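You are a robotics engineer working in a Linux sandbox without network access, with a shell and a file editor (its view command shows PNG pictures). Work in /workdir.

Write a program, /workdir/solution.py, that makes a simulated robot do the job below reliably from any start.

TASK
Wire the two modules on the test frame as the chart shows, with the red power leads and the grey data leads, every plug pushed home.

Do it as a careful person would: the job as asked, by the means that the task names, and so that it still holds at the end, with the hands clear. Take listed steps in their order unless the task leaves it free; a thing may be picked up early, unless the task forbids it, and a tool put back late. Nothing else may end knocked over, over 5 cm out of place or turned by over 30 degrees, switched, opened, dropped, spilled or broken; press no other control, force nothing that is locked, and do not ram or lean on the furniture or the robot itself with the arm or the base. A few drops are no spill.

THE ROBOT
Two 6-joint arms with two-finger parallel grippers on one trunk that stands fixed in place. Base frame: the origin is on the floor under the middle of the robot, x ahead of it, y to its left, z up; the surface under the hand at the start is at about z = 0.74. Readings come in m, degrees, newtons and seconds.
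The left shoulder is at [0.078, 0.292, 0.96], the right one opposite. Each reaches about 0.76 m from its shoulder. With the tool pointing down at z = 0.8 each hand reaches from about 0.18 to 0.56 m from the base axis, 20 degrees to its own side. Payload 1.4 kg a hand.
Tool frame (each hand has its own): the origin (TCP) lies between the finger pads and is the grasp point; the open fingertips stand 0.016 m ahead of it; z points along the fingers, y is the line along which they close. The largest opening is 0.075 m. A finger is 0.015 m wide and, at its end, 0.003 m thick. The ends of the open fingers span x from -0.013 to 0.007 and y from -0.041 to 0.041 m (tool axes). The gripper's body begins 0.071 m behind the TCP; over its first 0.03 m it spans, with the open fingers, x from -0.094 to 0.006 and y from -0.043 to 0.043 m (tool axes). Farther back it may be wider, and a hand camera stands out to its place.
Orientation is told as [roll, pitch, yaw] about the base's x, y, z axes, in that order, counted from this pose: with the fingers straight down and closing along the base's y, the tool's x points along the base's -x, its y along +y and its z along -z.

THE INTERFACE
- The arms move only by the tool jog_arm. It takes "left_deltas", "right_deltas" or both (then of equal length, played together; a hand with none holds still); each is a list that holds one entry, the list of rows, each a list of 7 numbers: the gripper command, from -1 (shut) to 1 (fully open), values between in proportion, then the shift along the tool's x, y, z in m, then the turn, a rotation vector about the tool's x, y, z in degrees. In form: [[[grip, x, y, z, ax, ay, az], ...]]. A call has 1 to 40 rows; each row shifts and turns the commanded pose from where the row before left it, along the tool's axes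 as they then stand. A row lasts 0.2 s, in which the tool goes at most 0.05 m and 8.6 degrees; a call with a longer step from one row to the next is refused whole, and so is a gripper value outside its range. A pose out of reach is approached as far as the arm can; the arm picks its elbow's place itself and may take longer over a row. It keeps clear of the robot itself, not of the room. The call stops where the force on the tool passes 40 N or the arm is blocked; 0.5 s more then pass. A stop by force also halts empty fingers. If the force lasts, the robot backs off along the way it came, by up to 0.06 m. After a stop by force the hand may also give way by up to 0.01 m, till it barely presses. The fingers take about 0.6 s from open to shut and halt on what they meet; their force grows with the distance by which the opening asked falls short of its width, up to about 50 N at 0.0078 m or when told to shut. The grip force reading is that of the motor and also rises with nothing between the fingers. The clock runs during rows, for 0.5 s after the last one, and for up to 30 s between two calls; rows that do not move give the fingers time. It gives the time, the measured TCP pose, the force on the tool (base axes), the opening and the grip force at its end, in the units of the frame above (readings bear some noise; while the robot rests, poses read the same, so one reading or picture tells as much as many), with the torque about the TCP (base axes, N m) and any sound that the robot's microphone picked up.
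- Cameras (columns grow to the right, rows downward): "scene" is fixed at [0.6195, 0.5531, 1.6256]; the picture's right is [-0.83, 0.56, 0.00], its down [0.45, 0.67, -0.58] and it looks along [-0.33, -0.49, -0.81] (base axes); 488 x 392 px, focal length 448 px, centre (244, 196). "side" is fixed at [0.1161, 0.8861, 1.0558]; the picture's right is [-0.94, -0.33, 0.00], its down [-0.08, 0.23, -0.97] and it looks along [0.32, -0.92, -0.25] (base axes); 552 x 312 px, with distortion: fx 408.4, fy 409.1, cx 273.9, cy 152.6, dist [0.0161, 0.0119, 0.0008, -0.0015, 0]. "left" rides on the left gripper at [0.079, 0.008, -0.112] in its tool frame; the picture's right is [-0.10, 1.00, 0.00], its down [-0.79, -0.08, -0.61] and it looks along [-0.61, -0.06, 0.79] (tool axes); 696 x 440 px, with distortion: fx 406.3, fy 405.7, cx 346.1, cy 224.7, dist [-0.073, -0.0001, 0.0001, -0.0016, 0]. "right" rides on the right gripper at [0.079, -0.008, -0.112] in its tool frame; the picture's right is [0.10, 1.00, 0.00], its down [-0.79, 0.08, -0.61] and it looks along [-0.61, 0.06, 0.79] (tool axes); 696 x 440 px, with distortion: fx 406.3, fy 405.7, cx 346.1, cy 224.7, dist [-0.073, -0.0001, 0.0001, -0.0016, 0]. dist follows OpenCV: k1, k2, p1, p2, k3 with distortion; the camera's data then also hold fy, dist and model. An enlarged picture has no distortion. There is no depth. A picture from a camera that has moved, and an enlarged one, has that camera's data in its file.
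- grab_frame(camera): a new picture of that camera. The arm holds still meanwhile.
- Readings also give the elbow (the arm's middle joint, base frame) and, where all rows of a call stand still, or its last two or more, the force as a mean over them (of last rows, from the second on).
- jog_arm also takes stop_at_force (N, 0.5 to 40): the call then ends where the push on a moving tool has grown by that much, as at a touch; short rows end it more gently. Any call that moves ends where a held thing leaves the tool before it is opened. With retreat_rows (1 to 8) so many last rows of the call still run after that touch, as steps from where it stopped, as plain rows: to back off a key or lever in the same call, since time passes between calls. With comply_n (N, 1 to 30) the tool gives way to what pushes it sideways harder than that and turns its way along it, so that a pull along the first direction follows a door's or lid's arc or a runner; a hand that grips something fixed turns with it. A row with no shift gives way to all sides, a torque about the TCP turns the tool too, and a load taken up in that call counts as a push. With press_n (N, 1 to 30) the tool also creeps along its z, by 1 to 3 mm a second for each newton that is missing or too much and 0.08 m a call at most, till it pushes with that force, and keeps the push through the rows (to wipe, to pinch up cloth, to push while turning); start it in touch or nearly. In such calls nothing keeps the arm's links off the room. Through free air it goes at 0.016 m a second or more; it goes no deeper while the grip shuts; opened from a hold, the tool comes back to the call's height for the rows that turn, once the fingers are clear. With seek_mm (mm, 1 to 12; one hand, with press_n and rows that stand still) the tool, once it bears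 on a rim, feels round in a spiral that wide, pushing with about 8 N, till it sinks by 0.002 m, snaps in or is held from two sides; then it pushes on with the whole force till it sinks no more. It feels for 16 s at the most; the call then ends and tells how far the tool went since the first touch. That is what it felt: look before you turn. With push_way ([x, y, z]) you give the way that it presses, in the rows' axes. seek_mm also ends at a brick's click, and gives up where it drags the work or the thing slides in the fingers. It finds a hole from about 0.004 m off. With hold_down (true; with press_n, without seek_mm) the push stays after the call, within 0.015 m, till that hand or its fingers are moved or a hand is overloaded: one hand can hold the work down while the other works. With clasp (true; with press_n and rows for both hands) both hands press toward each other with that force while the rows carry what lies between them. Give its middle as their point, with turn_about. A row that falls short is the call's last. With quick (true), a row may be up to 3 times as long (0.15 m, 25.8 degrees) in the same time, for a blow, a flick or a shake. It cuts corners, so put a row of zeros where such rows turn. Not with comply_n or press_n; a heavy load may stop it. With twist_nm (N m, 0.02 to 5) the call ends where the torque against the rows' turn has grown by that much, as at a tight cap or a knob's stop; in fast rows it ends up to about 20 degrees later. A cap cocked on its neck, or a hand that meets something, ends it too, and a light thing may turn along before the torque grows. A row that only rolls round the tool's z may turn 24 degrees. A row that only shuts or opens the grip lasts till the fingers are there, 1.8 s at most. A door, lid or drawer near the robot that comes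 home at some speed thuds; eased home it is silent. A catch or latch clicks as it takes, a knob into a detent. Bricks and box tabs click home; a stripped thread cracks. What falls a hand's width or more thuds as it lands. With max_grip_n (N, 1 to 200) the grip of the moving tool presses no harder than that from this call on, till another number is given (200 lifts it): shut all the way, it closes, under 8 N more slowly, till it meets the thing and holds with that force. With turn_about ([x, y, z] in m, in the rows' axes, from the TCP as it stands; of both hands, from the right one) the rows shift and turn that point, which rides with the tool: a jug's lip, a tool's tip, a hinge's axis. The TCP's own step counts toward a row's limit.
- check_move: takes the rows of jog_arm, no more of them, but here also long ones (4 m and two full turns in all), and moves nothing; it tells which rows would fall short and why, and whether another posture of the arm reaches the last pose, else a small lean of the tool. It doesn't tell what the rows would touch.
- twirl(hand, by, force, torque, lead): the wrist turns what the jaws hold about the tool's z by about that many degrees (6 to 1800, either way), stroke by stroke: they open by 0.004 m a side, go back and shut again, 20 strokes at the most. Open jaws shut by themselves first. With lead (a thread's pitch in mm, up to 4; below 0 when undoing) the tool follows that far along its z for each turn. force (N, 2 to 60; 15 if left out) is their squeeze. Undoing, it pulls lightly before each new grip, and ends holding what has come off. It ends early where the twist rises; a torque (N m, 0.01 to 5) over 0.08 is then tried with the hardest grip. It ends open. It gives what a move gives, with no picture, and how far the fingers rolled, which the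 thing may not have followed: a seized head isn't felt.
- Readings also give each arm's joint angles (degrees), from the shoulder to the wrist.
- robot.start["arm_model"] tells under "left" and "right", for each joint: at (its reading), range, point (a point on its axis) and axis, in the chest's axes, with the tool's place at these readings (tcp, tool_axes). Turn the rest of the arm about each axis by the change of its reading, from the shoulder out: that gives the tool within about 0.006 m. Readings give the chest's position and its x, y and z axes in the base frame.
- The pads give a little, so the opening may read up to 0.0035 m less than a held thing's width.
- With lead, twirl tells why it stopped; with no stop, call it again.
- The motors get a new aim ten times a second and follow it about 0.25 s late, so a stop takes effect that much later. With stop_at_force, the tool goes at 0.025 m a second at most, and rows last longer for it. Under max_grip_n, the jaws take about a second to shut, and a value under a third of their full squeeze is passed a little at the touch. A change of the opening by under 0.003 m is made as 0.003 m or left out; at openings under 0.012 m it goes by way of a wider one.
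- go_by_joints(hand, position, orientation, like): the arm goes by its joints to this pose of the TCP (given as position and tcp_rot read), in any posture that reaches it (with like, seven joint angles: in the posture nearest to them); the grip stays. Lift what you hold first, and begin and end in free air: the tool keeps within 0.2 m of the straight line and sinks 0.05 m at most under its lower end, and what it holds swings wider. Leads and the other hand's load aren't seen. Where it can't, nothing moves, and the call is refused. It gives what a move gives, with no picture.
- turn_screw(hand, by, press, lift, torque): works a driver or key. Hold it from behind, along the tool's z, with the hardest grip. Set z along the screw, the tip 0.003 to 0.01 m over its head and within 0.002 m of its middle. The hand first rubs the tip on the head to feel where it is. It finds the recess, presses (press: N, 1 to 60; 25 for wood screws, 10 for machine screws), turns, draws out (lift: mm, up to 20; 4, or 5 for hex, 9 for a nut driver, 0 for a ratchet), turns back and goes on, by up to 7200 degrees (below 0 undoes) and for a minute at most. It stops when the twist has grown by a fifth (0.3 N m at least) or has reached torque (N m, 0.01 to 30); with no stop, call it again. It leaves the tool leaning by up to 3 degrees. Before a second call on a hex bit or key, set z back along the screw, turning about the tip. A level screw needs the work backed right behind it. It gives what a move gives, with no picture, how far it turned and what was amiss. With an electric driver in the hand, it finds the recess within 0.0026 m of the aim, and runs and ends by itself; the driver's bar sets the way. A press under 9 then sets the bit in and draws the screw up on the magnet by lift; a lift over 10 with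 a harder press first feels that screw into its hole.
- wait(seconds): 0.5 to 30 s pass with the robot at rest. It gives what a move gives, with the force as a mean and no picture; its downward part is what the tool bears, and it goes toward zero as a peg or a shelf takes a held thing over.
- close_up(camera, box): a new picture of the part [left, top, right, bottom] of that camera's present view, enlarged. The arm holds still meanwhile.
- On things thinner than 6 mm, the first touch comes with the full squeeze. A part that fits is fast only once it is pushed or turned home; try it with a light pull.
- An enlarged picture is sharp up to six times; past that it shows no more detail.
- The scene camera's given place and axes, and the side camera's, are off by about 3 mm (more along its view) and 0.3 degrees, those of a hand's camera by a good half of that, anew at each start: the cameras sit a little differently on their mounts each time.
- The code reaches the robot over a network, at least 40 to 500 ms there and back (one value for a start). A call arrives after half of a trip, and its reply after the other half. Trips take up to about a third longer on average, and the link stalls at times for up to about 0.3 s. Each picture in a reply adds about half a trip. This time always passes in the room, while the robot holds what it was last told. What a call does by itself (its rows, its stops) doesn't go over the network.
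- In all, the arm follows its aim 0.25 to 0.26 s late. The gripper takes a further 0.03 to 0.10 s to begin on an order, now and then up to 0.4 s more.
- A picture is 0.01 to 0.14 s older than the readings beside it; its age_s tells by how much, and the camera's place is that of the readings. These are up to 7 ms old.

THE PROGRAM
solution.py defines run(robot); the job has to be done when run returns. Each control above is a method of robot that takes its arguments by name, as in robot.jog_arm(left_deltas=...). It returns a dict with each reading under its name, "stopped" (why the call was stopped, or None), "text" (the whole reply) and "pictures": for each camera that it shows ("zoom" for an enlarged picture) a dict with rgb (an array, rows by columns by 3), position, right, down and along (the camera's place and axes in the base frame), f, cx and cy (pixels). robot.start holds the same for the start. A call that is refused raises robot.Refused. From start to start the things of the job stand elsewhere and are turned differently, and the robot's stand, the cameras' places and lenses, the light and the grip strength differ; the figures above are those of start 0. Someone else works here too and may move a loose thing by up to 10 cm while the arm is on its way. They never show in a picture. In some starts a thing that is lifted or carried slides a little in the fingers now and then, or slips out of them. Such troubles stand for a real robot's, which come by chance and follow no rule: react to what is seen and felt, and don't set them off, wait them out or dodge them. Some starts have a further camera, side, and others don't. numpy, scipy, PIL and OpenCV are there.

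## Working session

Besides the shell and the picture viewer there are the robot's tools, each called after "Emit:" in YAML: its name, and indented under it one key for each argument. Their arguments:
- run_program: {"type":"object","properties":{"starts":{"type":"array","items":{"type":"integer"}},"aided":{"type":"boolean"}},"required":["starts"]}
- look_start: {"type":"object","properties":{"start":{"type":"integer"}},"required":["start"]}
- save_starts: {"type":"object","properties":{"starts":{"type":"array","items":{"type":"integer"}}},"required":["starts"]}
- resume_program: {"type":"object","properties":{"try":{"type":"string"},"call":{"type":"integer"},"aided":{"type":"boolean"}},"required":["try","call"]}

Start 0 reads:
clock: 0.0
left_position: [0.2815, 0.1782, 1.0254]
left_tcp_rot: [0.1, 0.4, -0.2]
left_ft_force: [0.3, -0.9, 0.7]
left_ft_torque: [0.0, 0.02, 0.01]
left_opening: 0.075
left_gripper_force: 0.0
left_joint angles: [24.6, 5.5, 0.0, 88.6, 86.4, 89.9, 24.4]
left_elbow: [0.1011, 0.281, 1.223]
right_position: [0.3232, -0.0853, 0.9534]
right_tcp_rot: [-0.1, -0.1, 0.1]
right_ft_force: [-0.6, -0.7, 0.5]
right_ft_torque: [0.0, 0.02, -0.03]
right_opening: 0.075
right_gripper_force: 0.1
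right_joint angles: [35.0, 22.9, 0.0, 83.0, 74.1, 90.1, 34.9]
right_elbow: [0.1611, -0.23, 1.203]
chest position: [0.0, -0.0001, 0.9599]
chest axes: [[1.0, 0.0, 0.0], [0.0, 1.0, 0.0], [0.0, 0.0, 1.0]]
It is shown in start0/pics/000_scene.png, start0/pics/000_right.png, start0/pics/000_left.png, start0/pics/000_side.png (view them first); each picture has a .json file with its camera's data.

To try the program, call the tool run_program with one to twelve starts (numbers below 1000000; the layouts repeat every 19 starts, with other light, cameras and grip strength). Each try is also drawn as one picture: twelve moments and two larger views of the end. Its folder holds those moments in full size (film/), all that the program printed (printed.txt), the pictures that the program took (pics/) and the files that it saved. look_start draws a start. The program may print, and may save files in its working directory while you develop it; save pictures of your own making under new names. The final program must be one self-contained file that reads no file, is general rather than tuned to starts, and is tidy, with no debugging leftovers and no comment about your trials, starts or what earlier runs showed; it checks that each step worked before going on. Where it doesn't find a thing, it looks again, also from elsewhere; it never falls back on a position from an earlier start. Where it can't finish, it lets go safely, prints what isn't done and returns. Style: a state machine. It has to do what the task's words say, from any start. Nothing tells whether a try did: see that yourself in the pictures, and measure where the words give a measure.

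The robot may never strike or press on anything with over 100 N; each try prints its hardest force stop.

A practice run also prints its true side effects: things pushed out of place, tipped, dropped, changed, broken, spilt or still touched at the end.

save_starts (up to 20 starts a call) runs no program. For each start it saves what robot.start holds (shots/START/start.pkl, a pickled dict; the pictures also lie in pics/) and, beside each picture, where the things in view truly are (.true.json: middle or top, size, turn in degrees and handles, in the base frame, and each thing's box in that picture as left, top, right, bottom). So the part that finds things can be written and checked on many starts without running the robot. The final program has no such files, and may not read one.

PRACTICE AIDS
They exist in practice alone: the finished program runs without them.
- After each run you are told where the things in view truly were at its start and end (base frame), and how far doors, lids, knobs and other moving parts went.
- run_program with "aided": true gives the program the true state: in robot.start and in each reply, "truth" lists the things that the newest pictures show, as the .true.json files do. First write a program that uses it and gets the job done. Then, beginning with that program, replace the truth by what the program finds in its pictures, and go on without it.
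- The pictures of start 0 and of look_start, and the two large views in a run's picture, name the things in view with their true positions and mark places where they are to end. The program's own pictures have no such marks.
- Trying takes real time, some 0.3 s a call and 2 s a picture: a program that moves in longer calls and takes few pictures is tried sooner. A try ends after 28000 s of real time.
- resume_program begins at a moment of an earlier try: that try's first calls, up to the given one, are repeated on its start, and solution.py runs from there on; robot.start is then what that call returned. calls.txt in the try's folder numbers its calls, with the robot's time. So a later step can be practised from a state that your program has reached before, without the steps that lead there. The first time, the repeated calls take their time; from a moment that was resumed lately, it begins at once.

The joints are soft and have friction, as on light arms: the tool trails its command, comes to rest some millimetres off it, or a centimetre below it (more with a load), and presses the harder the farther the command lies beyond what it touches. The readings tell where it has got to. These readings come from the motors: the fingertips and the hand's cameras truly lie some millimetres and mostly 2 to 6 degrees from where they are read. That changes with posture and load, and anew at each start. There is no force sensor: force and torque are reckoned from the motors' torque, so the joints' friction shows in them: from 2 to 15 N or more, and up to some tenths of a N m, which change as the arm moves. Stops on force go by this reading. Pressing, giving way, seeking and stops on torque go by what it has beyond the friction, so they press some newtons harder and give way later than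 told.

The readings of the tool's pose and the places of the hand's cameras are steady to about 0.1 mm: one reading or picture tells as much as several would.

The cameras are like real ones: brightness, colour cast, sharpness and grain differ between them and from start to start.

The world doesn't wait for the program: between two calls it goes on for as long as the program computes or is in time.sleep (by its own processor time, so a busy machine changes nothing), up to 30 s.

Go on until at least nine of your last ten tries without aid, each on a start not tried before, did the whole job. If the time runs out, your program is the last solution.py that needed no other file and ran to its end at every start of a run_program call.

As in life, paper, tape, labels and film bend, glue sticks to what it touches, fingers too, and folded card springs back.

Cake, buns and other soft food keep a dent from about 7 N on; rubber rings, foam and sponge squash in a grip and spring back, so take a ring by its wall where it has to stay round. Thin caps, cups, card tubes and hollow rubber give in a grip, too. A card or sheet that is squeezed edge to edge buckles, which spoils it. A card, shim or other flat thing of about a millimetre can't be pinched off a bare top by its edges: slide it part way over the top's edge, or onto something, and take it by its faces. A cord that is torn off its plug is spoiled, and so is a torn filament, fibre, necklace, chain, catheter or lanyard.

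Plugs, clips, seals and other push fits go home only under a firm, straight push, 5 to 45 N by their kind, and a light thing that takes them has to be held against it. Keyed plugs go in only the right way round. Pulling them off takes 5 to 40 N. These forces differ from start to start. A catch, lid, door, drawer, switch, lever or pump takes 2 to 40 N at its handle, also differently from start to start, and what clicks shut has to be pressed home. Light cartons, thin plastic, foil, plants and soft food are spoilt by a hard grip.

```bash
cd /workdir; ls -laR . | head -50; for f in start0/pics/*.json; do echo $f; cat $f; echo; done; nproc; free -g; python3 -c "import numpy, scipy, cv2, PIL; print(numpy.__version__, scipy.__version__, cv2.__version__, PIL.__version__)"; python3 --version
```

```text
.:
total 16
drwxr-xr-x  4 agent agent 4096 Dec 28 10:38 .
drwxr-xr-x 22 root  root  4096 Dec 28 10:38 ..
drwxr-xr-x  2 agent agent 4096 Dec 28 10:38 pics
drwxr-xr-x  3 agent agent 4096 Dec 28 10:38 start0

./pics:
total 8
drwxr-xr-x 2 agent agent 4096 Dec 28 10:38 .
drwxr-xr-x 4 agent agent 4096 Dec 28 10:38 ..

./start0:
total 12
drwxr-xr-x 3 agent agent 4096 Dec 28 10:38 .
drwxr-xr-x 4 agent agent 4096 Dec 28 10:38 ..
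drwxr-xr-x 2 agent agent 4096 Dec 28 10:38 pics

./start0/pics:
total 1332
drwxr-xr-x 2 agent agent   4096 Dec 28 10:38 .
drwxr-xr-x 3 agent agent   4096 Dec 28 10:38 ..
-rw-r--r-- 1 agent agent    277 Jan  1  1970 000_left.json
-rw-r--r-- 1 agent agent 429535 Jan  1  1970 000_left.png
-rw-r--r-- 1 agent agent    276 Jan  1  1970 000_right.json
-rw-r--r-- 1 agent agent 376015 Jan  1  1970 000_right.png
-rw-r--r-- 1 agent agent    197 Jan  1  1970 000_scene.json
-rw-r--r-- 1 agent agent 262306 Jan  1  1970 000_scene.png
-rw-r--r-- 1 agent agent    276 Jan  1  1970 000_side.json
-rw-r--r-- 1 agent agent 265428 Jan  1  1970 000_side.png
start0/pics/000_left.json
{"position": [0.2031, 0.1856, 1.1378], "right": [0.1013, 0.9949, 0.0004], "down": [0.7915, -0.0809, 0.6058], "along": [0.6026, -0.0611, -0.7956], "f": 406.3, "cx": 346.1, "cy": 224.7, "fy": 405.7, "dist": [-0.073, -0.0001, 0.0001, -0.0016, 0], "model": "radial", "age_s": 0.11}
start0/pics/000_right.json
{"position": [0.2437, -0.0952, 1.0665], "right": [-0.0986, 0.9951, -0.0018], "down": [0.7861, 0.079, 0.6131], "along": [0.6102, 0.059, -0.7901], "f": 406.3, "cx": 346.1, "cy": 224.7, "fy": 405.7, "dist": [-0.073, -0.0001, 0.0001, -0.0016, 0], "model": "radial", "age_s": 0.11}
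start0/pics/000_scene.json
{"position": [0.6195, 0.5531, 1.6256], "right": [-0.8311, 0.5561, 0.0], "down": [0.4511, 0.6742, -0.5848], "along": [-0.3252, -0.486, -0.8112], "f": 448.5, "cx": 244.0, "cy": 196.0, "age_s": 0.102}
start0/pics/000_side.json
{"position": [0.1161, 0.8861, 1.0558], "right": [-0.9449, -0.3275, 0.0], "down": [-0.081, 0.2339, -0.9689], "along": [0.3173, -0.9155, -0.2475], "f": 408.4, "cx": 273.9, "cy": 152.6, "fy": 409.1, "dist": [0.0161, 0.0119, 0.0008, -0.0015, 0], "model": "radial", "age_s": 0.094}
2
               total        used        free      shared  buff/cache   available
Mem:               3           0           3           0           0           3
Swap:              0           0           0
2.3.5 1.16.1 4.12.0 12.3.0
Python 3.13.15
```

View /workdir/start0/pics/000_scene.png

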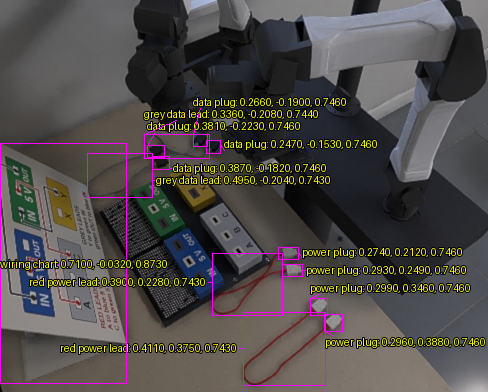

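View /workdir/start0/pics/000_right.png

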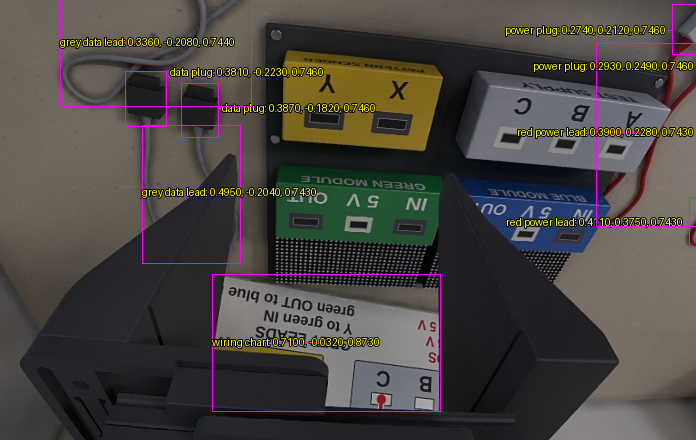

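View /workdir/start0/pics/000_left.png

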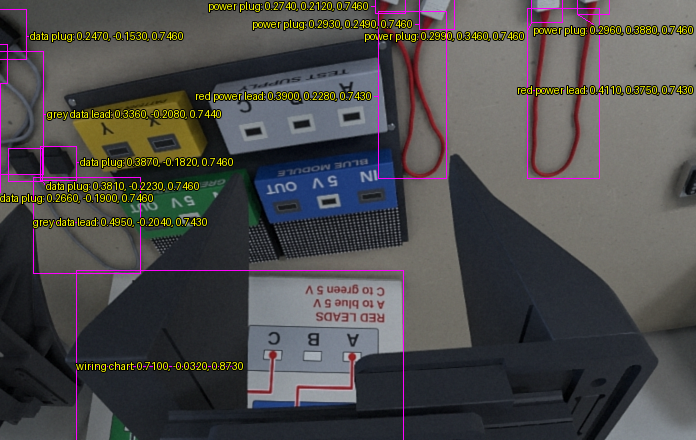

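View /workdir/start0/pics/000_side.png

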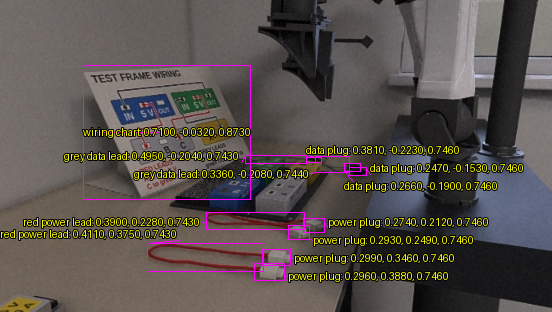

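Emit:
save_starts:
  starts: [0,1,2,3,4,5,6,7,8,9,10,11,12,13,14,15,16,17,18]

```text
shots/0: start.pkl, pics/000_scene.true.json, pics/000_right.true.json, pics/000_left.true.json, pics/000_side.true.json
shots/1: start.pkl, pics/000_scene.true.json, pics/000_right.true.json, pics/000_left.true.json, pics/000_side.true.json
shots/2: start.pkl, pics/000_scene.true.json, pics/000_right.true.json, pics/000_left.true.json, pics/000_side.true.json
shots/3: start.pkl, pics/000_scene.true.json, pics/000_right.true.json, pics/000_left.true.json, pics/000_side.true.json
shots/4: start.pkl, pics/000_scene.true.json, pics/000_right.true.json, pics/000_left.true.json, pics/000_side.true.json
shots/5: start.pkl, pics/000_scene.true.json, pics/000_right.true.json, pics/000_left.true.json, pics/000_side.true.json
shots/6: start.pkl, pics/000_scene.true.json, pics/000_right.true.json, pics/000_left.true.json, pics/000_side.true.json
shots/7: start.pkl, pics/000_scene.true.json, pics/000_right.true.json, pics/000_left.true.json, pics/000_side.true.json
shots/8: start.pkl, pics/000_scene.true.json, pics/000_right.true.json, pics/000_left.true.json, pics/000_side.true.json
shots/9: start.pkl, pics/000_scene.true.json, pics/000_right.true.json, pics/000_left.true.json, pics/000_side.true.json
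shots/10: start.pkl, pics/000_scene.true.json, pics/000_right.true.json, pics/000_left.true.json, pics/000_side.true.json
shots/11: start.pkl, pics/000_scene.true.json, pics/000_right.true.json, pics/000_left.true.json, pics/000_side.true.json
shots/12: start.pkl, pics/000_scene.true.json, pics/000_right.true.json, pics/000_left.true.json, pics/000_side.true.json
shots/13: start.pkl, pics/000_scene.true.json, pics/000_right.true.json, pics/000_left.true.json, pics/000_side.true.json
shots/14: start.pkl, pics/000_scene.true.json, pics/000_right.true.json, pics/000_left.true.json, pics/000_side.true.json
shots/15: start.pkl, pics/000_scene.true.json, pics/000_right.true.json, pics/000_left.true.json, pics/000_side.true.json
shots/16: start.pkl, pics/000_scene.true.json, pics/000_right.true.json, pics/000_left.true.json, pics/000_side.true.json
shots/17: start.pkl, pics/000_scene.true.json, pics/000_right.true.json, pics/000_left.true.json, pics/000_side.true.json
shots/18: start.pkl, pics/000_scene.true.json, pics/000_right.true.json, pics/000_left.true.json, pics/000_side.true.json
```

```bash
cd /workdir; ls shots/0 shots/0/pics; cat shots/0/pics/000_scene.true.json; echo; python3 -c "
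import pickle
d=pickle.load(open('shots/0/start.pkl','rb'))
for k,v in d.items():
    if k=='pictures':
        for c,p in v.items(): print(c,{a:(b if a!='rgb' else b.shape) for a,b in p.items()})
    else: print(k,':',v)
"
```

```text
shots/0:
pics
start.pkl

shots/0/pics:
000_left.json
000_left.png
000_left.true.json
000_right.json
000_right.png
000_right.true.json
000_scene.json
000_scene.png
000_scene.true.json
000_side.json
000_side.png
000_side.true.json
{"time_s": 0.0, "things": [{"name": "red power lead", "centre": [0.411, 0.375, 0.743], "corners": [[0.315, 0.39, 0.746], [0.318, 0.348, 0.746], [0.496, 0.367, 0.742], [0.495, 0.395, 0.742]], "top_z": 0.747, "box": [243, 312, 325, 385]}, {"name": "power plug", "centre": [0.296, 0.388, 0.746], "size": [0.02, 0.013, 0.042], "yaw": -86.0, "tilt": 90, "foot_top_z": [0.74, 0.753], "box": [324, 314, 342, 331]}, {"name": "power plug", "centre": [0.299, 0.346, 0.746], "size": [0.02, 0.013, 0.042], "yaw": -86.0, "tilt": 90, "foot_top_z": [0.74, 0.753], "box": [310, 298, 327, 315]}, {"name": "red power lead", "centre": [0.39, 0.228, 0.743], "corners": [[0.31, 0.241, 0.746], [0.291, 0.203, 0.746], [0.473, 0.217, 0.742], [0.472, 0.245, 0.742]], "top_z": 0.747, "box": [212, 253, 282, 315]}, {"name": "power plug", "centre": [0.293, 0.249, 0.746], "size": [0.02, 0.013, 0.042], "yaw": -116.0, "tilt": 90, "foot_top_z": [0.74, 0.753], "box": [282, 264, 302, 276]}, {"name": "power plug", "centre": [0.274, 0.212, 0.746], "size": [0.02, 0.013, 0.042], "yaw": -116.0, "tilt": 90, "foot_top_z": [0.74, 0.753], "box": [278, 247, 298, 259]}, {"name": "grey data lead", "centre": [0.495, -0.204, 0.743], "corners": [[0.4, -0.226, 0.746], [0.566, -0.224, 0.742], [0.571, -0.18, 0.742], [0.406, -0.185, 0.746]], "top_z": 0.747, "box": [87, 153, 152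, 197]}, {"name": "data plug", "centre": [0.387, -0.182, 0.746], "size": [0.026, 0.013, 0.042], "yaw": -99.0, "tilt": 90, "foot_top_z": [0.74, 0.753], "box": [152, 156, 169, 169]}, {"name": "data plug", "centre": [0.381, -0.223, 0.746], "size": [0.026, 0.013, 0.042], "yaw": -99.0, "tilt": 90, "foot_top_z": [0.74, 0.753], "box": [147, 145, 164, 157]}, {"name": "grey data lead", "centre": [0.336, -0.208, 0.744], "corners": [[0.264, -0.144, 0.746], [0.368, -0.287, 0.742], [0.386, -0.272, 0.742], [0.284, -0.139, 0.746]], "top_z": 0.747, "box": [144, 134, 209, 158]}, {"name": "data plug", "centre": [0.247, -0.153, 0.746], "size": [0.026, 0.013, 0.042], "yaw": -64.0, "tilt": 90, "foot_top_z": [0.74, 0.753], "box": [206, 140, 220, 153]}, {"name": "data plug", "centre": [0.266, -0.19, 0.746], "size": [0.026, 0.013, 0.042], "yaw": -64.0, "tilt": 90, "foot_top_z": [0.74, 0.753], "box": [193, 134, 207, 146]}, {"name": "wiring chart", "centre": [0.71, -0.032, 0.873], "size": [0.42, 0.193, 0.265], "yaw": -102.0, "tilt": 0, "foot_top_z": [0.74, 1.005], "box": [0, 143, 126, 383]}]}
stopped : None
text : clock: 0.0
left_position: [0.2815, 0.1782, 1.0254]
left_tcp_rot: [0.1, 0.4, -0.2]
left_ft_force: [0.3, -0.9, 0.7]
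left_ft_torque: [0.0, 0.02, 0.01]
left_opening: 0.075
left_gripper_force: 0.0
left_joint angles: [24.6, 5.5, 0.0, 88.6, 86.4, 89.9, 24.4]
left_elbow: [0.1011, 0.281, 1.223]
right_position: [0.3232, -0.0853, 0.9534]
right_tcp_rot: [-0.1, -0.1, 0.1]
right_ft_force: [-0.6, -0.7, 0.5]
right_ft_torque: [0.0, 0.02, -0.03]
right_opening: 0.075
right_gripper_force: 0.1
right_joint angles: [35.0, 22.9, 0.0, 83.0, 74.1, 90.1, 34.9]
right_elbow: [0.1611, -0.23, 1.203]
chest position: [0.0, -0.0001, 0.9599]
chest axes: [[1.0, 0.0, 0.0], [0.0, 1.0, 0.0], [0.0, 0.0, 1.0]]
clock : 0.0
left_position : [0.2815, 0.1782, 1.0254]
left_tcp_rot : [0.1, 0.4, -0.2]
left_ft_force : [0.3, -0.9, 0.7]
left_ft_torque : [0.0, 0.02, 0.01]
left_opening : 0.075
left_gripper_force : 0.0
left_joint angles : [24.6, 5.5, 0.0, 88.6, 86.4, 89.9, 24.4]
left_elbow : [0.1011, 0.281, 1.223]
right_position : [0.3232, -0.0853, 0.9534]
right_tcp_rot : [-0.1, -0.1, 0.1]
right_ft_force : [-0.6, -0.7, 0.5]
right_ft_torque : [0.0, 0.02, -0.03]
right_opening : 0.075
right_gripper_force : 0.1
right_joint angles : [35.0, 22.9, 0.0, 83.0, 74.1, 90.1, 34.9]
right_elbow : [0.1611, -0.23, 1.203]
chest position : [0.0, -0.0001, 0.9599]
chest axes : [[1.0, 0.0, 0.0], [0.0, 1.0, 0.0], [0.0, 0.0, 1.0]]
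scene {'position': array([0.6195, 0.5531, 1.6256]), 'right': array([-0.8311,  0.5561,  0.    ]), 'down': array([ 0.4511,  0.6742, -0.5848]), 'along': array([-0.3252, -0.486 , -0.8112]), 'f': 448.5, 'cx': 244.0, 'cy': 196.0, 'age_s': 0.102, 'rgb': (392, 488, 3)}
right {'position': array([ 0.2437, -0.0952,  1.0665]), 'right': array([-0.0986,  0.9951, -0.0018]), 'down': array([0.7861, 0.079 , 0.6131]), 'along': array([ 0.6102,  0.059 , -0.7901]), 'f': 406.3, 'cx': 346.1, 'cy': 224.7, 'fy': 405.7, 'dist': array([-0.073 , -0.0001,  0.0001, -0.0016,  0.    ]), 'model': 'radial', 'age_s': 0.11, 'rgb': (440, 696, 3)}
left {'position': array([0.2031, 0.1856, 1.1378]), 'right': array([1.013e-01, 9.949e-01, 4.000e-04]), 'down': array([ 0.7915, -0.0809,  0.6058]), 'along': array([ 0.6026, -0.0611, -0.7956]), 'f': 406.3, 'cx': 346.1, 'cy': 224.7, 'fy': 405.7, 'dist': array([-0.073 , -0.0001,  0.0001, -0.0016,  0.    ]), 'model': 'radial', 'age_s': 0.11, 'rgb': (440, 696, 3)}
side {'position': array([0.1161, 0.8861, 1.0558]), 'right': array([-0.9449, -0.3275,  0.    ]), 'down': array([-0.081 ,  0.2339, -0.9689]), 'along': array([ 0.3173, -0.9155, -0.2475]), 'f': 408.4, 'cx': 273.9, 'cy': 152.6, 'fy': 409.1, 'dist': array([ 0.0161,  0.0119,  0.0008, -0.0015,  0.    ]), 'model': 'radial', 'age_s': 0.094, 'rgb': (312, 552, 3)}
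arm_model : {'left': {'at': [24.64, 5.5, 0.0, 88.57, 86.35, 89.9, 24.44], 'range': [[-148.0, 173.0], [-88.0, 118.0], [0.0, 0.0], [2.0, 175.0], [-88.0, 88.0], [2.0, 178.0], [-118.0, 118.0]], 'point': [[0.06, 0.3, -0.0409], [0.0782, 0.2916, 0.0], [0.0782, 0.2916, 0.0], [0.1012, 0.2811, 0.2628], [0.3272, 0.1775, 0.3053], [0.3626, 0.1612, 0.231], [0.3264, 0.1778, 0.196]], 'axis': [[0.0, 0.0, -1.0], [0.4168, 0.909, 0.0], [0.0, 0.0, 0.0], [0.4168, 0.909, 0.0], [0.4168, 0.909, 0.0], [0.909, -0.4168, -0.0073], [0.0074, -0.0015, 1.0]], 'slides': [False, False, False, False, False, False, False], 'tcp': [0.2815, 0.1781, 0.0653], 'tool_axes': [[-1.0, 0.0034, 0.0074], [0.0035, 1.0, 0.0014], [-0.0074, 0.0015, -1.0]]}, 'right': {'at': [35.0, 22.91, 0.0, 82.99, 74.08, 90.13, 34.92], 'range': [[-148.0, 173.0], [-88.0, 118.0], [0.0, 0.0], [2.0, 175.0], [-88.0, 88.0], [2.0, 178.0], [-118.0, 118.0]], 'point': [[0.06, -0.3, -0.0409], [0.0764, -0.2885, 0.0], [0.0764, -0.2885, 0.0], [0.1605, -0.2296, 0.2432], [0.367, -0.085, 0.2338], [0.3994, -0.0623, 0.1598], [0.3671, -0.0851, 0.1245]], 'axis': [[0.0, 0.0, 1.0], [-0.5736, 0.8192, 0.0], [0.0, 0.0, 0.0], [-0.5736, 0.8192, 0.0], [-0.5736, 0.8192, 0.0], [-0.8192, -0.5736, -0.0004], [0.0016, -0.0017, -1.0]], 'slides': [False, False, False, False, False, False, False], 'tcp': [0.3233, -0.0853, -0.0066], 'tool_axes': [[-1.0, -0.0015, -0.0016], [-0.0015, 1.0, -0.0017], [0.0016, -0.0017, -1.0]]}}
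```

```bash
cd /workdir; mkdir -p w; cat > w/mont.py <<'E'
import sys, cv2, numpy as np
def mont(ims, cols, scale=1.0):
    h=max(i.shape[0] for i in ims); w=max(i.shape[1] for i in ims)
    rows=(len(ims)+cols-1)//cols
    out=np.zeros((rows*h,cols*w,3),np.uint8)
    for k,i in enumerate(ims):
        r,c=divmod(k,cols); out[r*h:r*h+i.shape[0],c*w:c*w+i.shape[1]]=i
    if scale!=1: out=cv2.resize(out,None,fx=scale,fy=scale,interpolation=cv2.INTER_AREA if scale<1 else cv2.INTER_CUBIC)
    return out
if __name__=='__main__':
    out=sys.argv[1]; cols=int(sys.argv[2]); sc=float(sys.argv[3])
    ims=[]
    for f in sys.argv[4:]:
        i=cv2.imread(f); cv2.putText(i,f[-28:],(5,15),0,0.45,(0,255,255),1); ims.append(i)
    cv2.imwrite(out,mont(ims,cols,sc))
E
python3 w/mont.py w/a.png 3 1 shots/{0,1,2,3,4,5,6,7,8}/pics/000_scene.png;python3 w/mont.py w/b.png 3 1 shots/{9,10,11,12,13,14,15,16,17,18}/pics/000_scene.png
```

```text
(no output)
```

View /workdir/w/a.png

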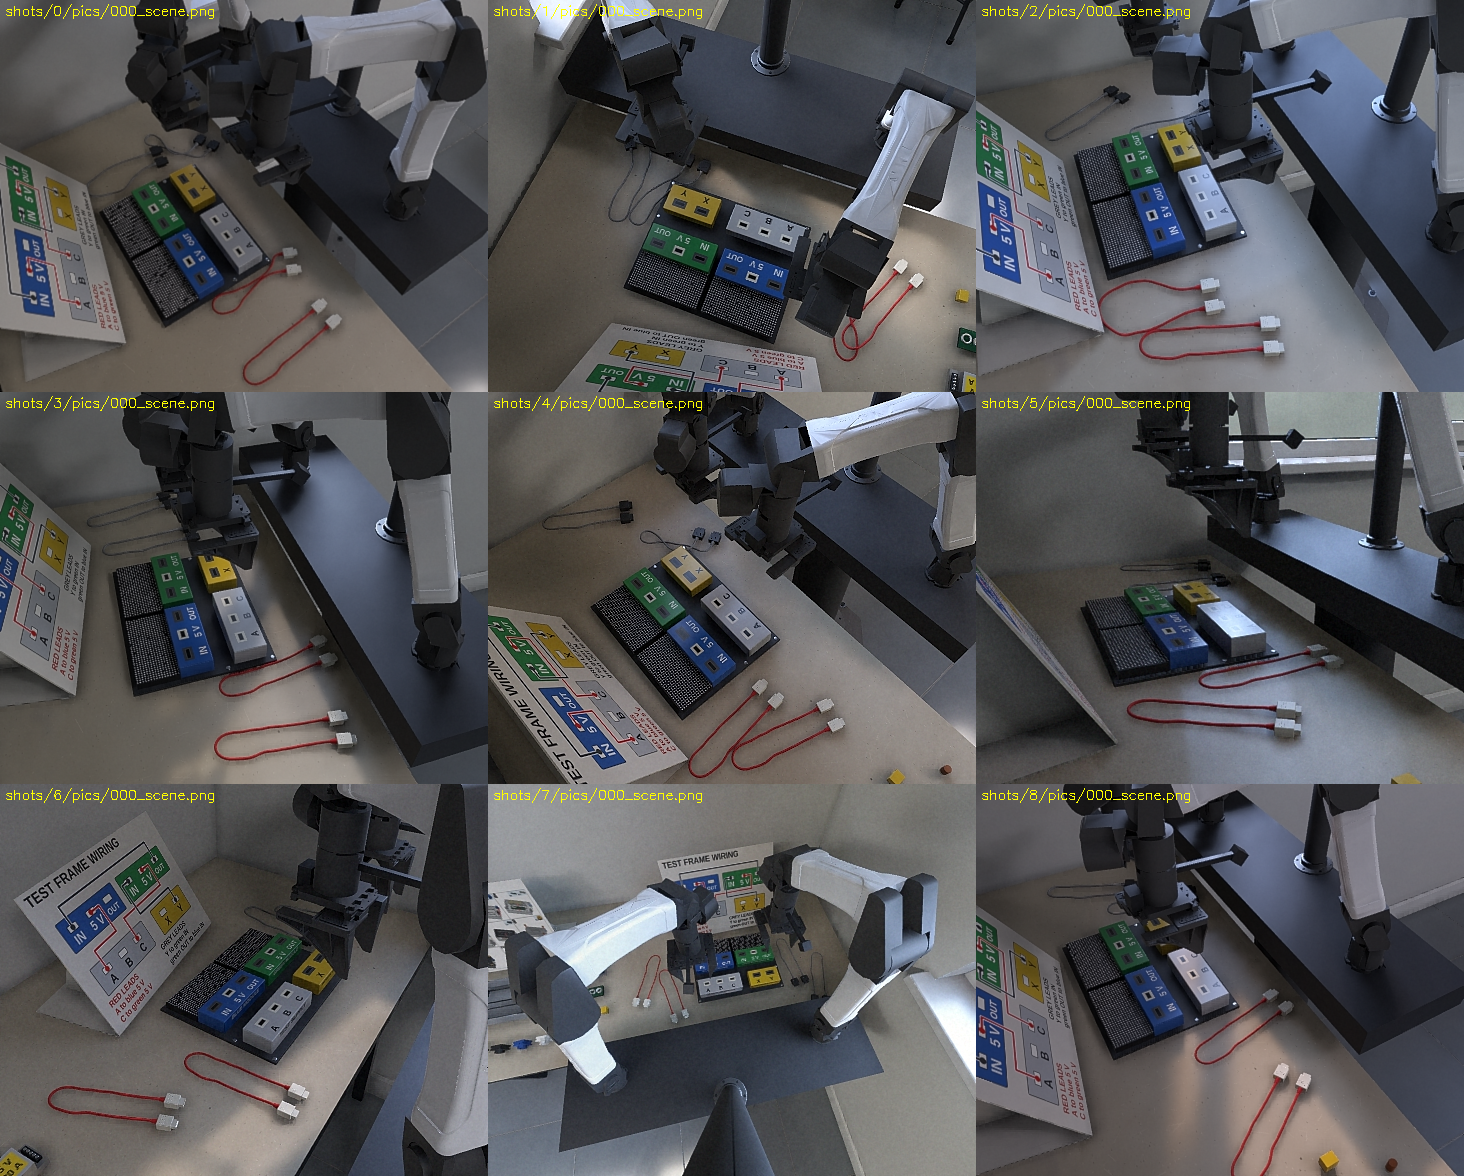

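View /workdir/w/b.png

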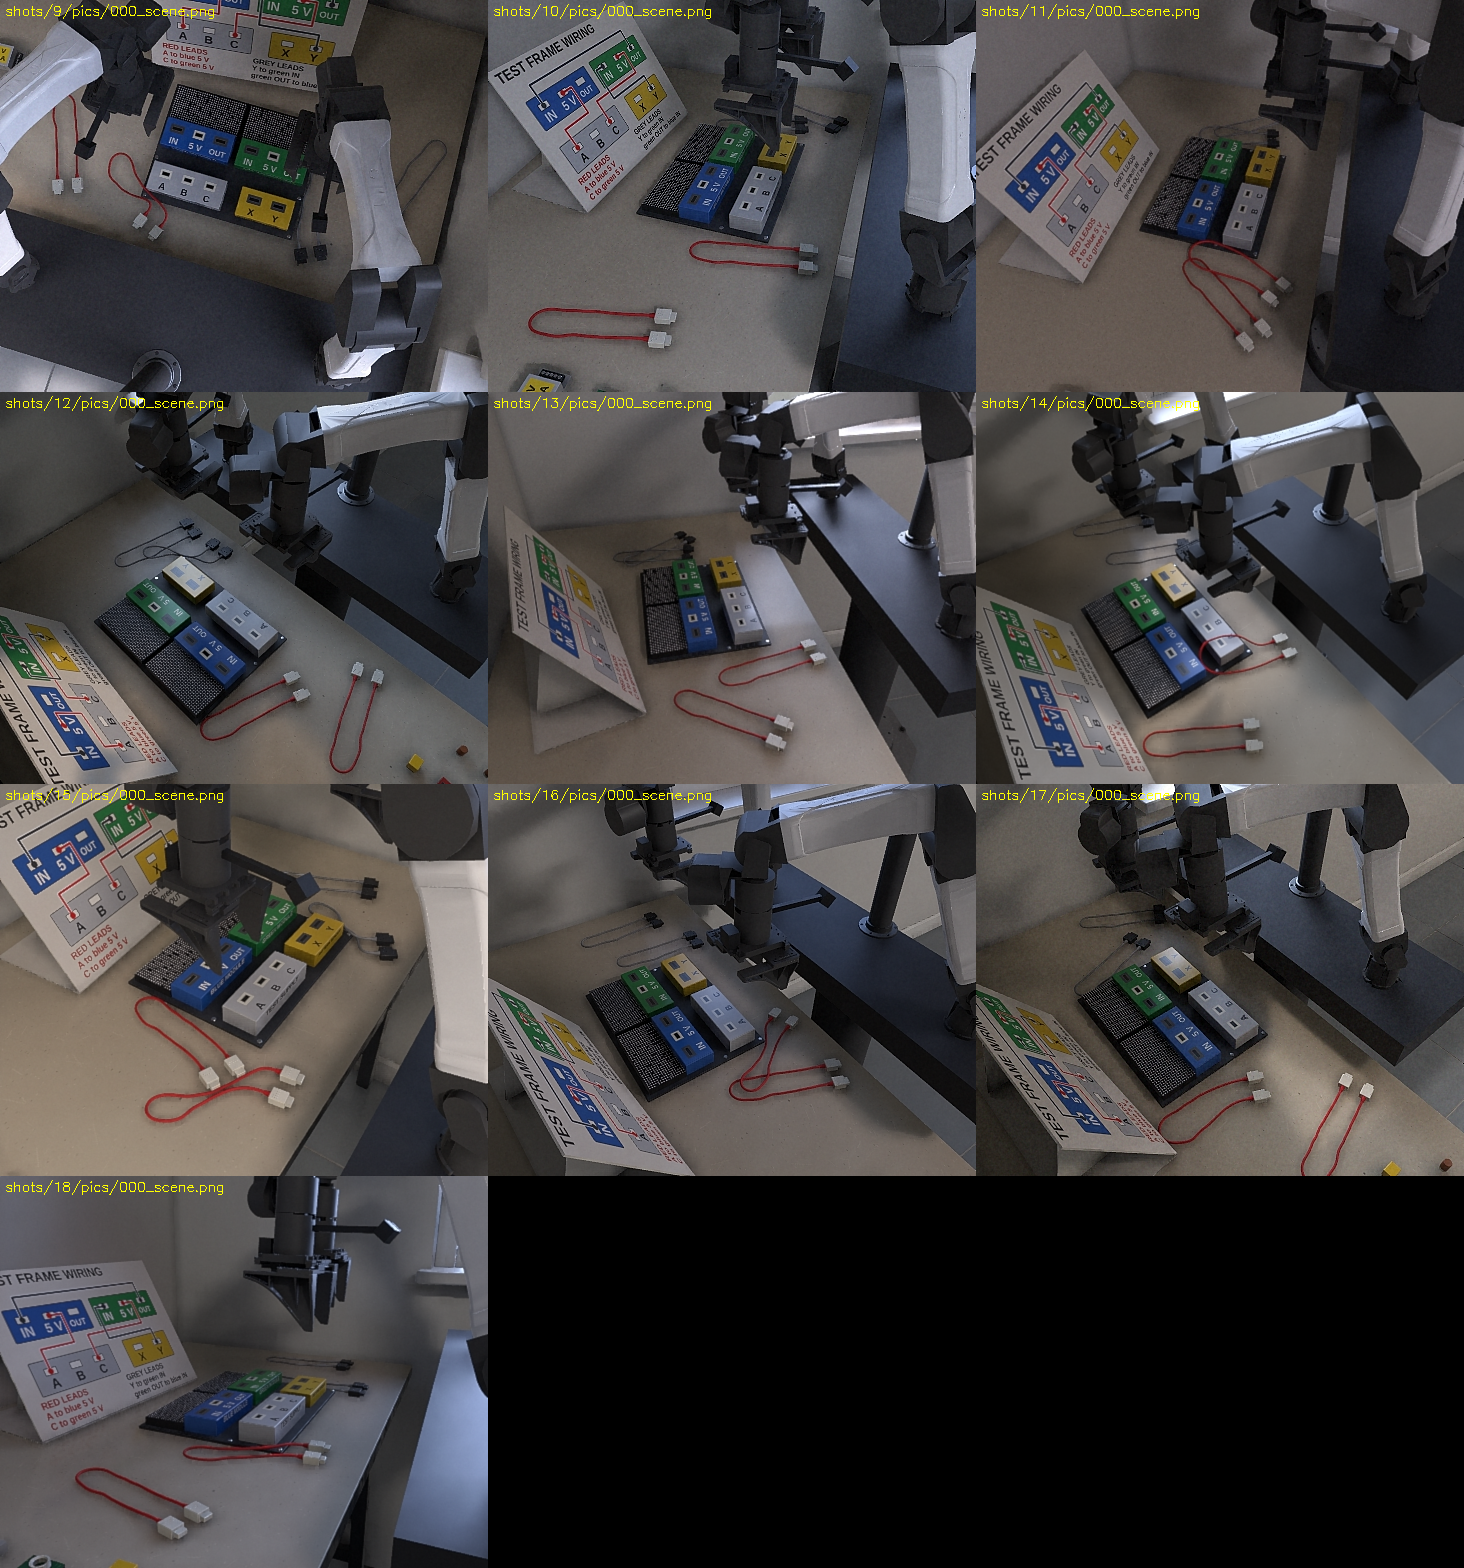

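```bash
cd /workdir; python3 -c "
import json,glob,pickle
for s in range(19):
    th={}
    for f in glob.glob(f'shots/{s}/pics/*.true.json'):
        for t in json.load(open(f))['things']:
            th[(t['name'],tuple(t['centre']))]=t
    d=pickle.load(open(f'shots/{s}/start.pkl','rb'))
    print(s, list(d['pictures']), d['left_position'], d['right_position'], d['chest position'], d['arm_model']['left']['point'][0], d['pictures']['left']['rgb'].shape, d['pictures']['left']['f'])
    for k,t in sorted(th.items()):
        if 'lead' in t['name']: continue
        print('    ',t['name'][:5],t['centre'],t.get('yaw'),t.get('tilt'),end=';')
    print()
"; python3 w/mont.py w/a.png 2 1 shots/{1,2,3,5}/pics/000_left.png shots/{6,8}/pics/000_right.png
```

```text
0 ['scene', 'right', 'left', 'side'] [0.2815, 0.1782, 1.0254] [0.3232, -0.0853, 0.9534] [0.0, -0.0001, 0.9599] [0.06, 0.3, -0.0409] (440, 696, 3) 406.3
     data  [0.247, -0.153, 0.746] -64.0 90;     data  [0.266, -0.19, 0.746] -64.0 90;     data  [0.381, -0.223, 0.746] -99.0 90;     data  [0.387, -0.182, 0.746] -99.0 90;     power [0.274, 0.212, 0.746] -116.0 90;     power [0.293, 0.249, 0.746] -116.0 90;     power [0.296, 0.388, 0.746] -86.0 90;     power [0.299, 0.346, 0.746] -86.0 90;     wirin [0.71, -0.032, 0.873] -102.0 0;
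1 ['scene', 'right', 'left', 'side'] [0.3834, 0.2387, 0.9531] [0.2583, -0.0898, 1.0081] [0.0, 0.0, 0.96] [0.06, 0.3, -0.0409] (440, 696, 3) 406.3
     data  [0.208, -0.111, 0.746] -95.0 90;     data  [0.212, -0.069, 0.746] -95.0 90;     data  [0.215, -0.254, 0.746] -55.0 90;     hub b [0.385, 0.625, 0.75] -87.0 0;     power [0.288, 0.411, 0.746] -113.0 90;     power [0.306, 0.449, 0.746] -116.0 90;     power [0.315, 0.286, 0.746] -66.0 90;     power [0.334, 0.25, 0.746] -62.0 90;     power [0.475, 0.625, 0.755] -87.0 0;     relay [0.305, 0.545, 0.752] -89.0 0;     wirin [0.66, 0.105, 0.873] -79.0 0;
2 ['scene', 'right', 'left', 'side'] [0.3132, 0.1164, 0.9533] [0.338, -0.2039, 0.9532] [0.0001, -0.0, 0.9599] [0.06, 0.3, -0.0409] (440, 696, 3) 406.3
     data  [0.238, -0.247, 0.746] -65.0 90;     data  [0.256, -0.285, 0.746] -65.0 90;     data  [0.435, -0.383, 0.746] -62.0 90;     data  [0.456, -0.42, 0.746] -62.0 90;     power [0.357, 0.284, 0.746] -108.0 90;     power [0.37, 0.324, 0.746] -108.0 90;     power [0.423, 0.183, 0.746] -100.0 90;     power [0.43, 0.224, 0.746] -100.0 90;     relay [0.355, 0.445, 0.752] -89.0 0;     wirin [0.701, -0.007, 0.873] -90.0 0;
3 ['scene', 'right', 'left', 'side'] [0.319, 0.0967, 0.9762] [0.3148, -0.1114, 0.9534] [0.0001, -0.0001, 0.96] [0.06, 0.3, -0.0409] (440, 696, 3) 406.3
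     data  [0.338, -0.245, 0.746] -89.0 90;     data  [0.339, -0.287, 0.746] -89.0 90;     data  [0.364, -0.398, 0.746] -79.0 90;     data  [0.373, -0.439, 0.746] -79.0 90;     power [0.18, 0.141, 0.746] -74.0 90;     power [0.18, 0.186, 0.746] -84.0 90;     power [0.215, 0.301, 0.746] -97.0 90;     power [0.219, 0.343, 0.746] -102.0 90;     wirin [0.692, -0.092, 0.873] -98.0 0;
4 ['scene', 'right', 'left', 'side'] [0.3189, 0.0949, 0.9534] [0.3096, -0.1241, 0.9535] [-0.0, -0.0002, 0.96] [0.06, 0.3, -0.0409] (440, 696, 3) 406.3
     data  [0.297, -0.143, 0.746] -60.0 90;     data  [0.319, -0.179, 0.746] -60.0 90;     data  [0.405, -0.378, 0.746] -121.0 90;     data  [0.426, -0.342, 0.746] -121.0 90;     power [0.404, 0.318, 0.746] -106.0 90;     power [0.416, 0.358, 0.746] -106.0 90;     power [0.47, 0.25, 0.746] -85.0 90;     power [0.474, 0.208, 0.746] -85.0 90;
5 ['scene', 'right', 'left', 'side'] [0.3184, 0.1039, 0.9533] [0.3138, -0.1141, 0.9953] [-0.0, -0.0, 0.9601] [0.06, 0.3, -0.0409] (440, 696, 3) 406.3
     data  [0.197, -0.383, 0.746] -109.0 90;     data  [0.209, -0.256, 0.746] -98.0 90;     data  [0.211, -0.343, 0.746] -109.0 90;     data  [0.214, -0.214, 0.746] -98.0 90;     power [0.209, 0.174, 0.746] -90.0 90;     power [0.209, 0.216, 0.746] -90.0 90;     power [0.338, 0.309, 0.746] -122.0 90;     power [0.36, 0.345, 0.746] -122.0 90;     relay [0.305, 0.495, 0.752] -89.0 0;     wirin [0.684, 0.106, 0.873] -80.0 0;
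6 ['scene', 'right', 'left', 'side'] [0.2569, 0.0921, 1.022] [0.2924, -0.1613, 0.9764] [0.0001, -0.0, 0.9599] [0.06, 0.3, -0.0409] (440, 696, 3) 406.3
     data  [0.424, -0.37, 0.746] -80.0 90;     data  [0.431, -0.411, 0.746] -80.0 90;     data  [0.487, -0.304, 0.746] -99.0 90;     data  [0.493, -0.262, 0.746] -99.0 90;     power [0.304, 0.185, 0.746] -86.0 90;     power [0.307, 0.143, 0.746] -86.0 90;     power [0.453, 0.308, 0.746] -67.0 90;     power [0.469, 0.27, 0.746] -67.0 90;
7 ['scene', 'right', 'left', 'side'] [0.2726, 0.0286, 0.9531] [0.3229, -0.2282, 0.9531] [-0.0001, -0.0, 0.96] [0.06, 0.3, -0.0409] (440, 696, 3) 406.3
     data  [0.184, -0.417, 0.746] -107.0 90;     data  [0.196, -0.377, 0.746] -107.0 90;     data  [0.277, -0.325, 0.746] -84.0 90;     data  [0.281, -0.366, 0.746] -84.0 90;     power [0.229, 0.152, 0.746] -77.0 90;     power [0.239, 0.111, 0.746] -77.0 90;     power [0.307, 0.246, 0.746] -109.0 90;     power [0.321, 0.285, 0.746] -109.0 90;     relay [0.305, 0.395, 0.752] -89.0 0;     wirin [0.665, -0.112, 0.873] -87.0 0;
8 ['scene', 'right', 'left', 'side'] [0.3535, 0.1776, 0.9532] [0.3267, -0.0723, 0.9533] [0.0, 0.0001, 0.9598] [0.06, 0.3, -0.0409] (440, 696, 3) 406.3
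     data  [0.189, -0.187, 0.746] -106.0 90;     data  [0.311, -0.282, 0.746] -116.0 90;     data  [0.329, -0.244, 0.746] -116.0 90;     power [0.192, 0.256, 0.746] -78.0 90;     power [0.201, 0.215, 0.746] -78.0 90;     power [0.257, 0.413, 0.746] -57.0 90;     power [0.281, 0.378, 0.746] -57.0 90;     relay [0.305, 0.545, 0.752] -89.0 0;     wirin [0.673, 0.108, 0.873] -98.0 0;
9 ['scene', 'right', 'left', 'side'] [0.3607, 0.1635, 0.9534] [0.3548, -0.1738, 0.9532] [0.0, -0.0001, 0.9601] [0.06, 0.3, -0.0409] (440, 696, 3) 406.3
     data  [0.244, -0.204, 0.746] -65.0 90;     data  [0.262, -0.242, 0.746] -65.0 90;     data  [0.368, -0.38, 0.746] -112.0 90;     data  [0.383, -0.341, 0.746] -112.0 90;     power [0.203, 0.101, 0.746] -111.0 90;     power [0.218, 0.141, 0.746] -111.0 90;     power [0.239, 0.335, 0.746] -68.0 90;     power [0.255, 0.296, 0.746] -68.0 90;     wirin [0.676, 0.027, 0.873] -84.0 0;
10 ['scene', 'right', 'left', 'side'] [0.315, 0.1093, 0.9536] [0.3117, -0.1203, 0.9768] [-0.0, -0.0, 0.9602] [0.06, 0.3, -0.0409] (440, 696, 3) 406.3
     data  [0.254, -0.305, 0.746] -110.0 90;     data  [0.269, -0.266, 0.746] -110.0 90;     data  [0.34, -0.237, 0.746] -75.0 90;     data  [0.351, -0.278, 0.746] -75.0 90;     power [0.239, 0.2, 0.746] -80.0 90;     power [0.246, 0.159, 0.746] -80.0 90;     power [0.419, 0.407, 0.746] -77.0 90;     power [0.429, 0.366, 0.746] -77.0 90;     relay [0.355, 0.495, 0.752] -89.0 0;
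11 ['scene', 'right', 'left', 'side'] [0.252, 0.1067, 1.0172] [0.2634, -0.0736, 0.9901] [-0.0001, -0.0001, 0.96] [0.06, 0.3, -0.0409] (440, 696, 3) 406.3
     data  [0.346, -0.274, 0.746] -53.0 90;     data  [0.363, -0.165, 0.746] -77.0 90;     data  [0.371, -0.308, 0.746] -53.0 90;     data  [0.372, -0.206, 0.746] -77.0 90;     power [0.254, 0.256, 0.746] -119.0 90;     power [0.274, 0.353, 0.746] -126.0 90;     power [0.275, 0.292, 0.746] -119.0 90;     power [0.299, 0.387, 0.746] -126.0 90;
12 ['scene', 'right', 'left', 'side'] [0.2655, 0.0671, 0.9795] [0.2979, -0.1519, 1.0187] [0.0, 0.0002, 0.9599] [0.06, 0.3, -0.0409] (440, 696, 3) 406.3
     data  [0.24, -0.16, 0.746] -86.0 90;     data  [0.241, -0.304, 0.746] -102.0 90;     data  [0.243, -0.202, 0.746] -86.0 90;     data  [0.25, -0.263, 0.746] -102.0 90;     power [0.26, 0.301, 0.746] -69.0 90;     power [0.275, 0.262, 0.746] -69.0 90;     power [0.382, 0.173, 0.746] -112.0 90;     power [0.398, 0.212, 0.746] -112.0 90;     relay [0.355, 0.445, 0.752] -89.0 0;
13 ['scene', 'right', 'left', 'side'] [0.3183, 0.1032, 0.9531] [0.3098, -0.1257, 0.9535] [-0.0002, 0.0003, 0.9599] [0.06, 0.3, -0.0409] (440, 696, 3) 406.3
     data  [0.48, -0.316, 0.746] -58.0 90;     data  [0.492, -0.266, 0.747] -99.0 88;     data  [0.502, -0.219, 0.747] -96.0 90;     data  [0.503, -0.351, 0.746] -61.0 90;     power [0.288, 0.221, 0.746] -82.0 90;     power [0.294, 0.18, 0.746] -82.0 90;     power [0.406, 0.354, 0.746] -127.0 90;     power [0.431, 0.388, 0.746] -127.0 90;     relay [0.405, 0.495, 0.752] -89.0 0;
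14 ['scene', 'right', 'left', 'side'] [0.3211, 0.0944, 0.9532] [0.3549, -0.1736, 0.9534] [0.0001, 0.0, 0.96] [0.06, 0.3, -0.0409] (440, 696, 3) 406.3
     data  [0.262, -0.233, 0.746] -114.0 90;     data  [0.279, -0.195, 0.746] -114.0 90;     data  [0.287, -0.402, 0.746] -110.0 90;     data  [0.301, -0.362, 0.746] -110.0 90;     power [0.248, 0.163, 0.746] -101.0 90;     power [0.256, 0.205, 0.746] -101.0 90;     power [0.424, 0.284, 0.746] -121.0 90;     power [0.445, 0.32, 0.746] -121.0 90;     wirin [0.717, 0.061, 0.873] -92.0 0;
15 ['scene', 'right', 'left', 'side'] [0.3832, 0.2438, 0.9534] [0.3171, -0.1043, 0.9887] [-0.0001, -0.0002, 0.9601] [0.06, 0.3, -0.0409] (440, 696, 3) 406.3
     data  [0.292, -0.103, 0.746] -60.0 90;     data  [0.313, -0.14, 0.746] -60.0 90;     data  [0.4, -0.268, 0.746] -72.0 90;     data  [0.413, -0.308, 0.746] -72.0 90;     fuse [0.325, 0.595, 0.752] -87.0 0;     hub b [0.485, 0.625, 0.75] -87.0 0;     power [0.298, 0.273, 0.746] -82.0 90;     power [0.303, 0.231, 0.746] -82.0 90;     power [0.38, 0.259, 0.746] -115.0 90;     power [0.397, 0.297, 0.746] -115.0 90;     recei [0.405, 0.62, 0.749] -94.0 0;     relay [0.405, 0.545, 0.752] -89.0 0;
16 ['scene', 'right', 'left', 'side'] [0.3266, 0.0721, 0.9533] [0.3154, -0.2384, 0.9841] [-0.0, -0.0002, 0.9601] [0.06, 0.3, -0.0409] (440, 696, 3) 406.3
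     data  [0.268, -0.352, 0.746] -95.0 90;     data  [0.271, -0.31, 0.746] -95.0 90;     data  [0.317, -0.494, 0.746] -90.0 90;     data  [0.317, -0.452, 0.746] -90.0 90;     power [0.24, 0.049, 0.746] -69.0 90;     power [0.246, 0.178, 0.746] -113.0 90;     power [0.255, 0.01, 0.746] -69.0 90;     power [0.262, 0.217, 0.746] -113.0 90;     relay [0.355, 0.395, 0.752] -89.0 0;     wirin [0.695, 0.027, 0.873] -83.0 0;
17 ['scene', 'right', 'left', 'side'] [0.3059, 0.1348, 1.0019] [0.3093, -0.1278, 0.9534] [0.0, 0.0002, 0.96] [0.06, 0.3, -0.0409] (440, 696, 3) 406.3
     data  [0.212, -0.283, 0.746] -120.0 90;     data  [0.233, -0.246, 0.746] -120.0 90;     data  [0.32, -0.188, 0.746] -72.0 90;     data  [0.333, -0.228, 0.746] -72.0 90;     power [0.217, 0.424, 0.746] -72.0 90;     power [0.23, 0.385, 0.746] -72.0 90;     power [0.36, 0.266, 0.746] -116.0 90;     power [0.378, 0.303, 0.746] -116.0 90;     wirin [0.671, 0.094, 0.873] -85.0 0;
18 ['scene', 'right', 'left', 'side'] [0.3261, 0.0726, 0.9534] [0.3581, -0.1655, 0.9536] [-0.0001, 0.0, 0.9599] [0.06, 0.3, -0.0409] (440, 696, 3) 406.3
     data  [0.325, -0.228, 0.746] -89.0 90;     data  [0.326, -0.27, 0.746] -89.0 90;     data  [0.397, -0.413, 0.746] -89.0 90;     data  [0.398, -0.455, 0.746] -89.0 90;     power [0.318, 0.109, 0.746] -84.0 90;     power [0.322, 0.067, 0.746] -84.0 90;     power [0.403, 0.307, 0.746] -105.0 90;     power [0.414, 0.347, 0.746] -105.0 90;     relay [0.405, 0.445, 0.752] -89.0 0;
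```

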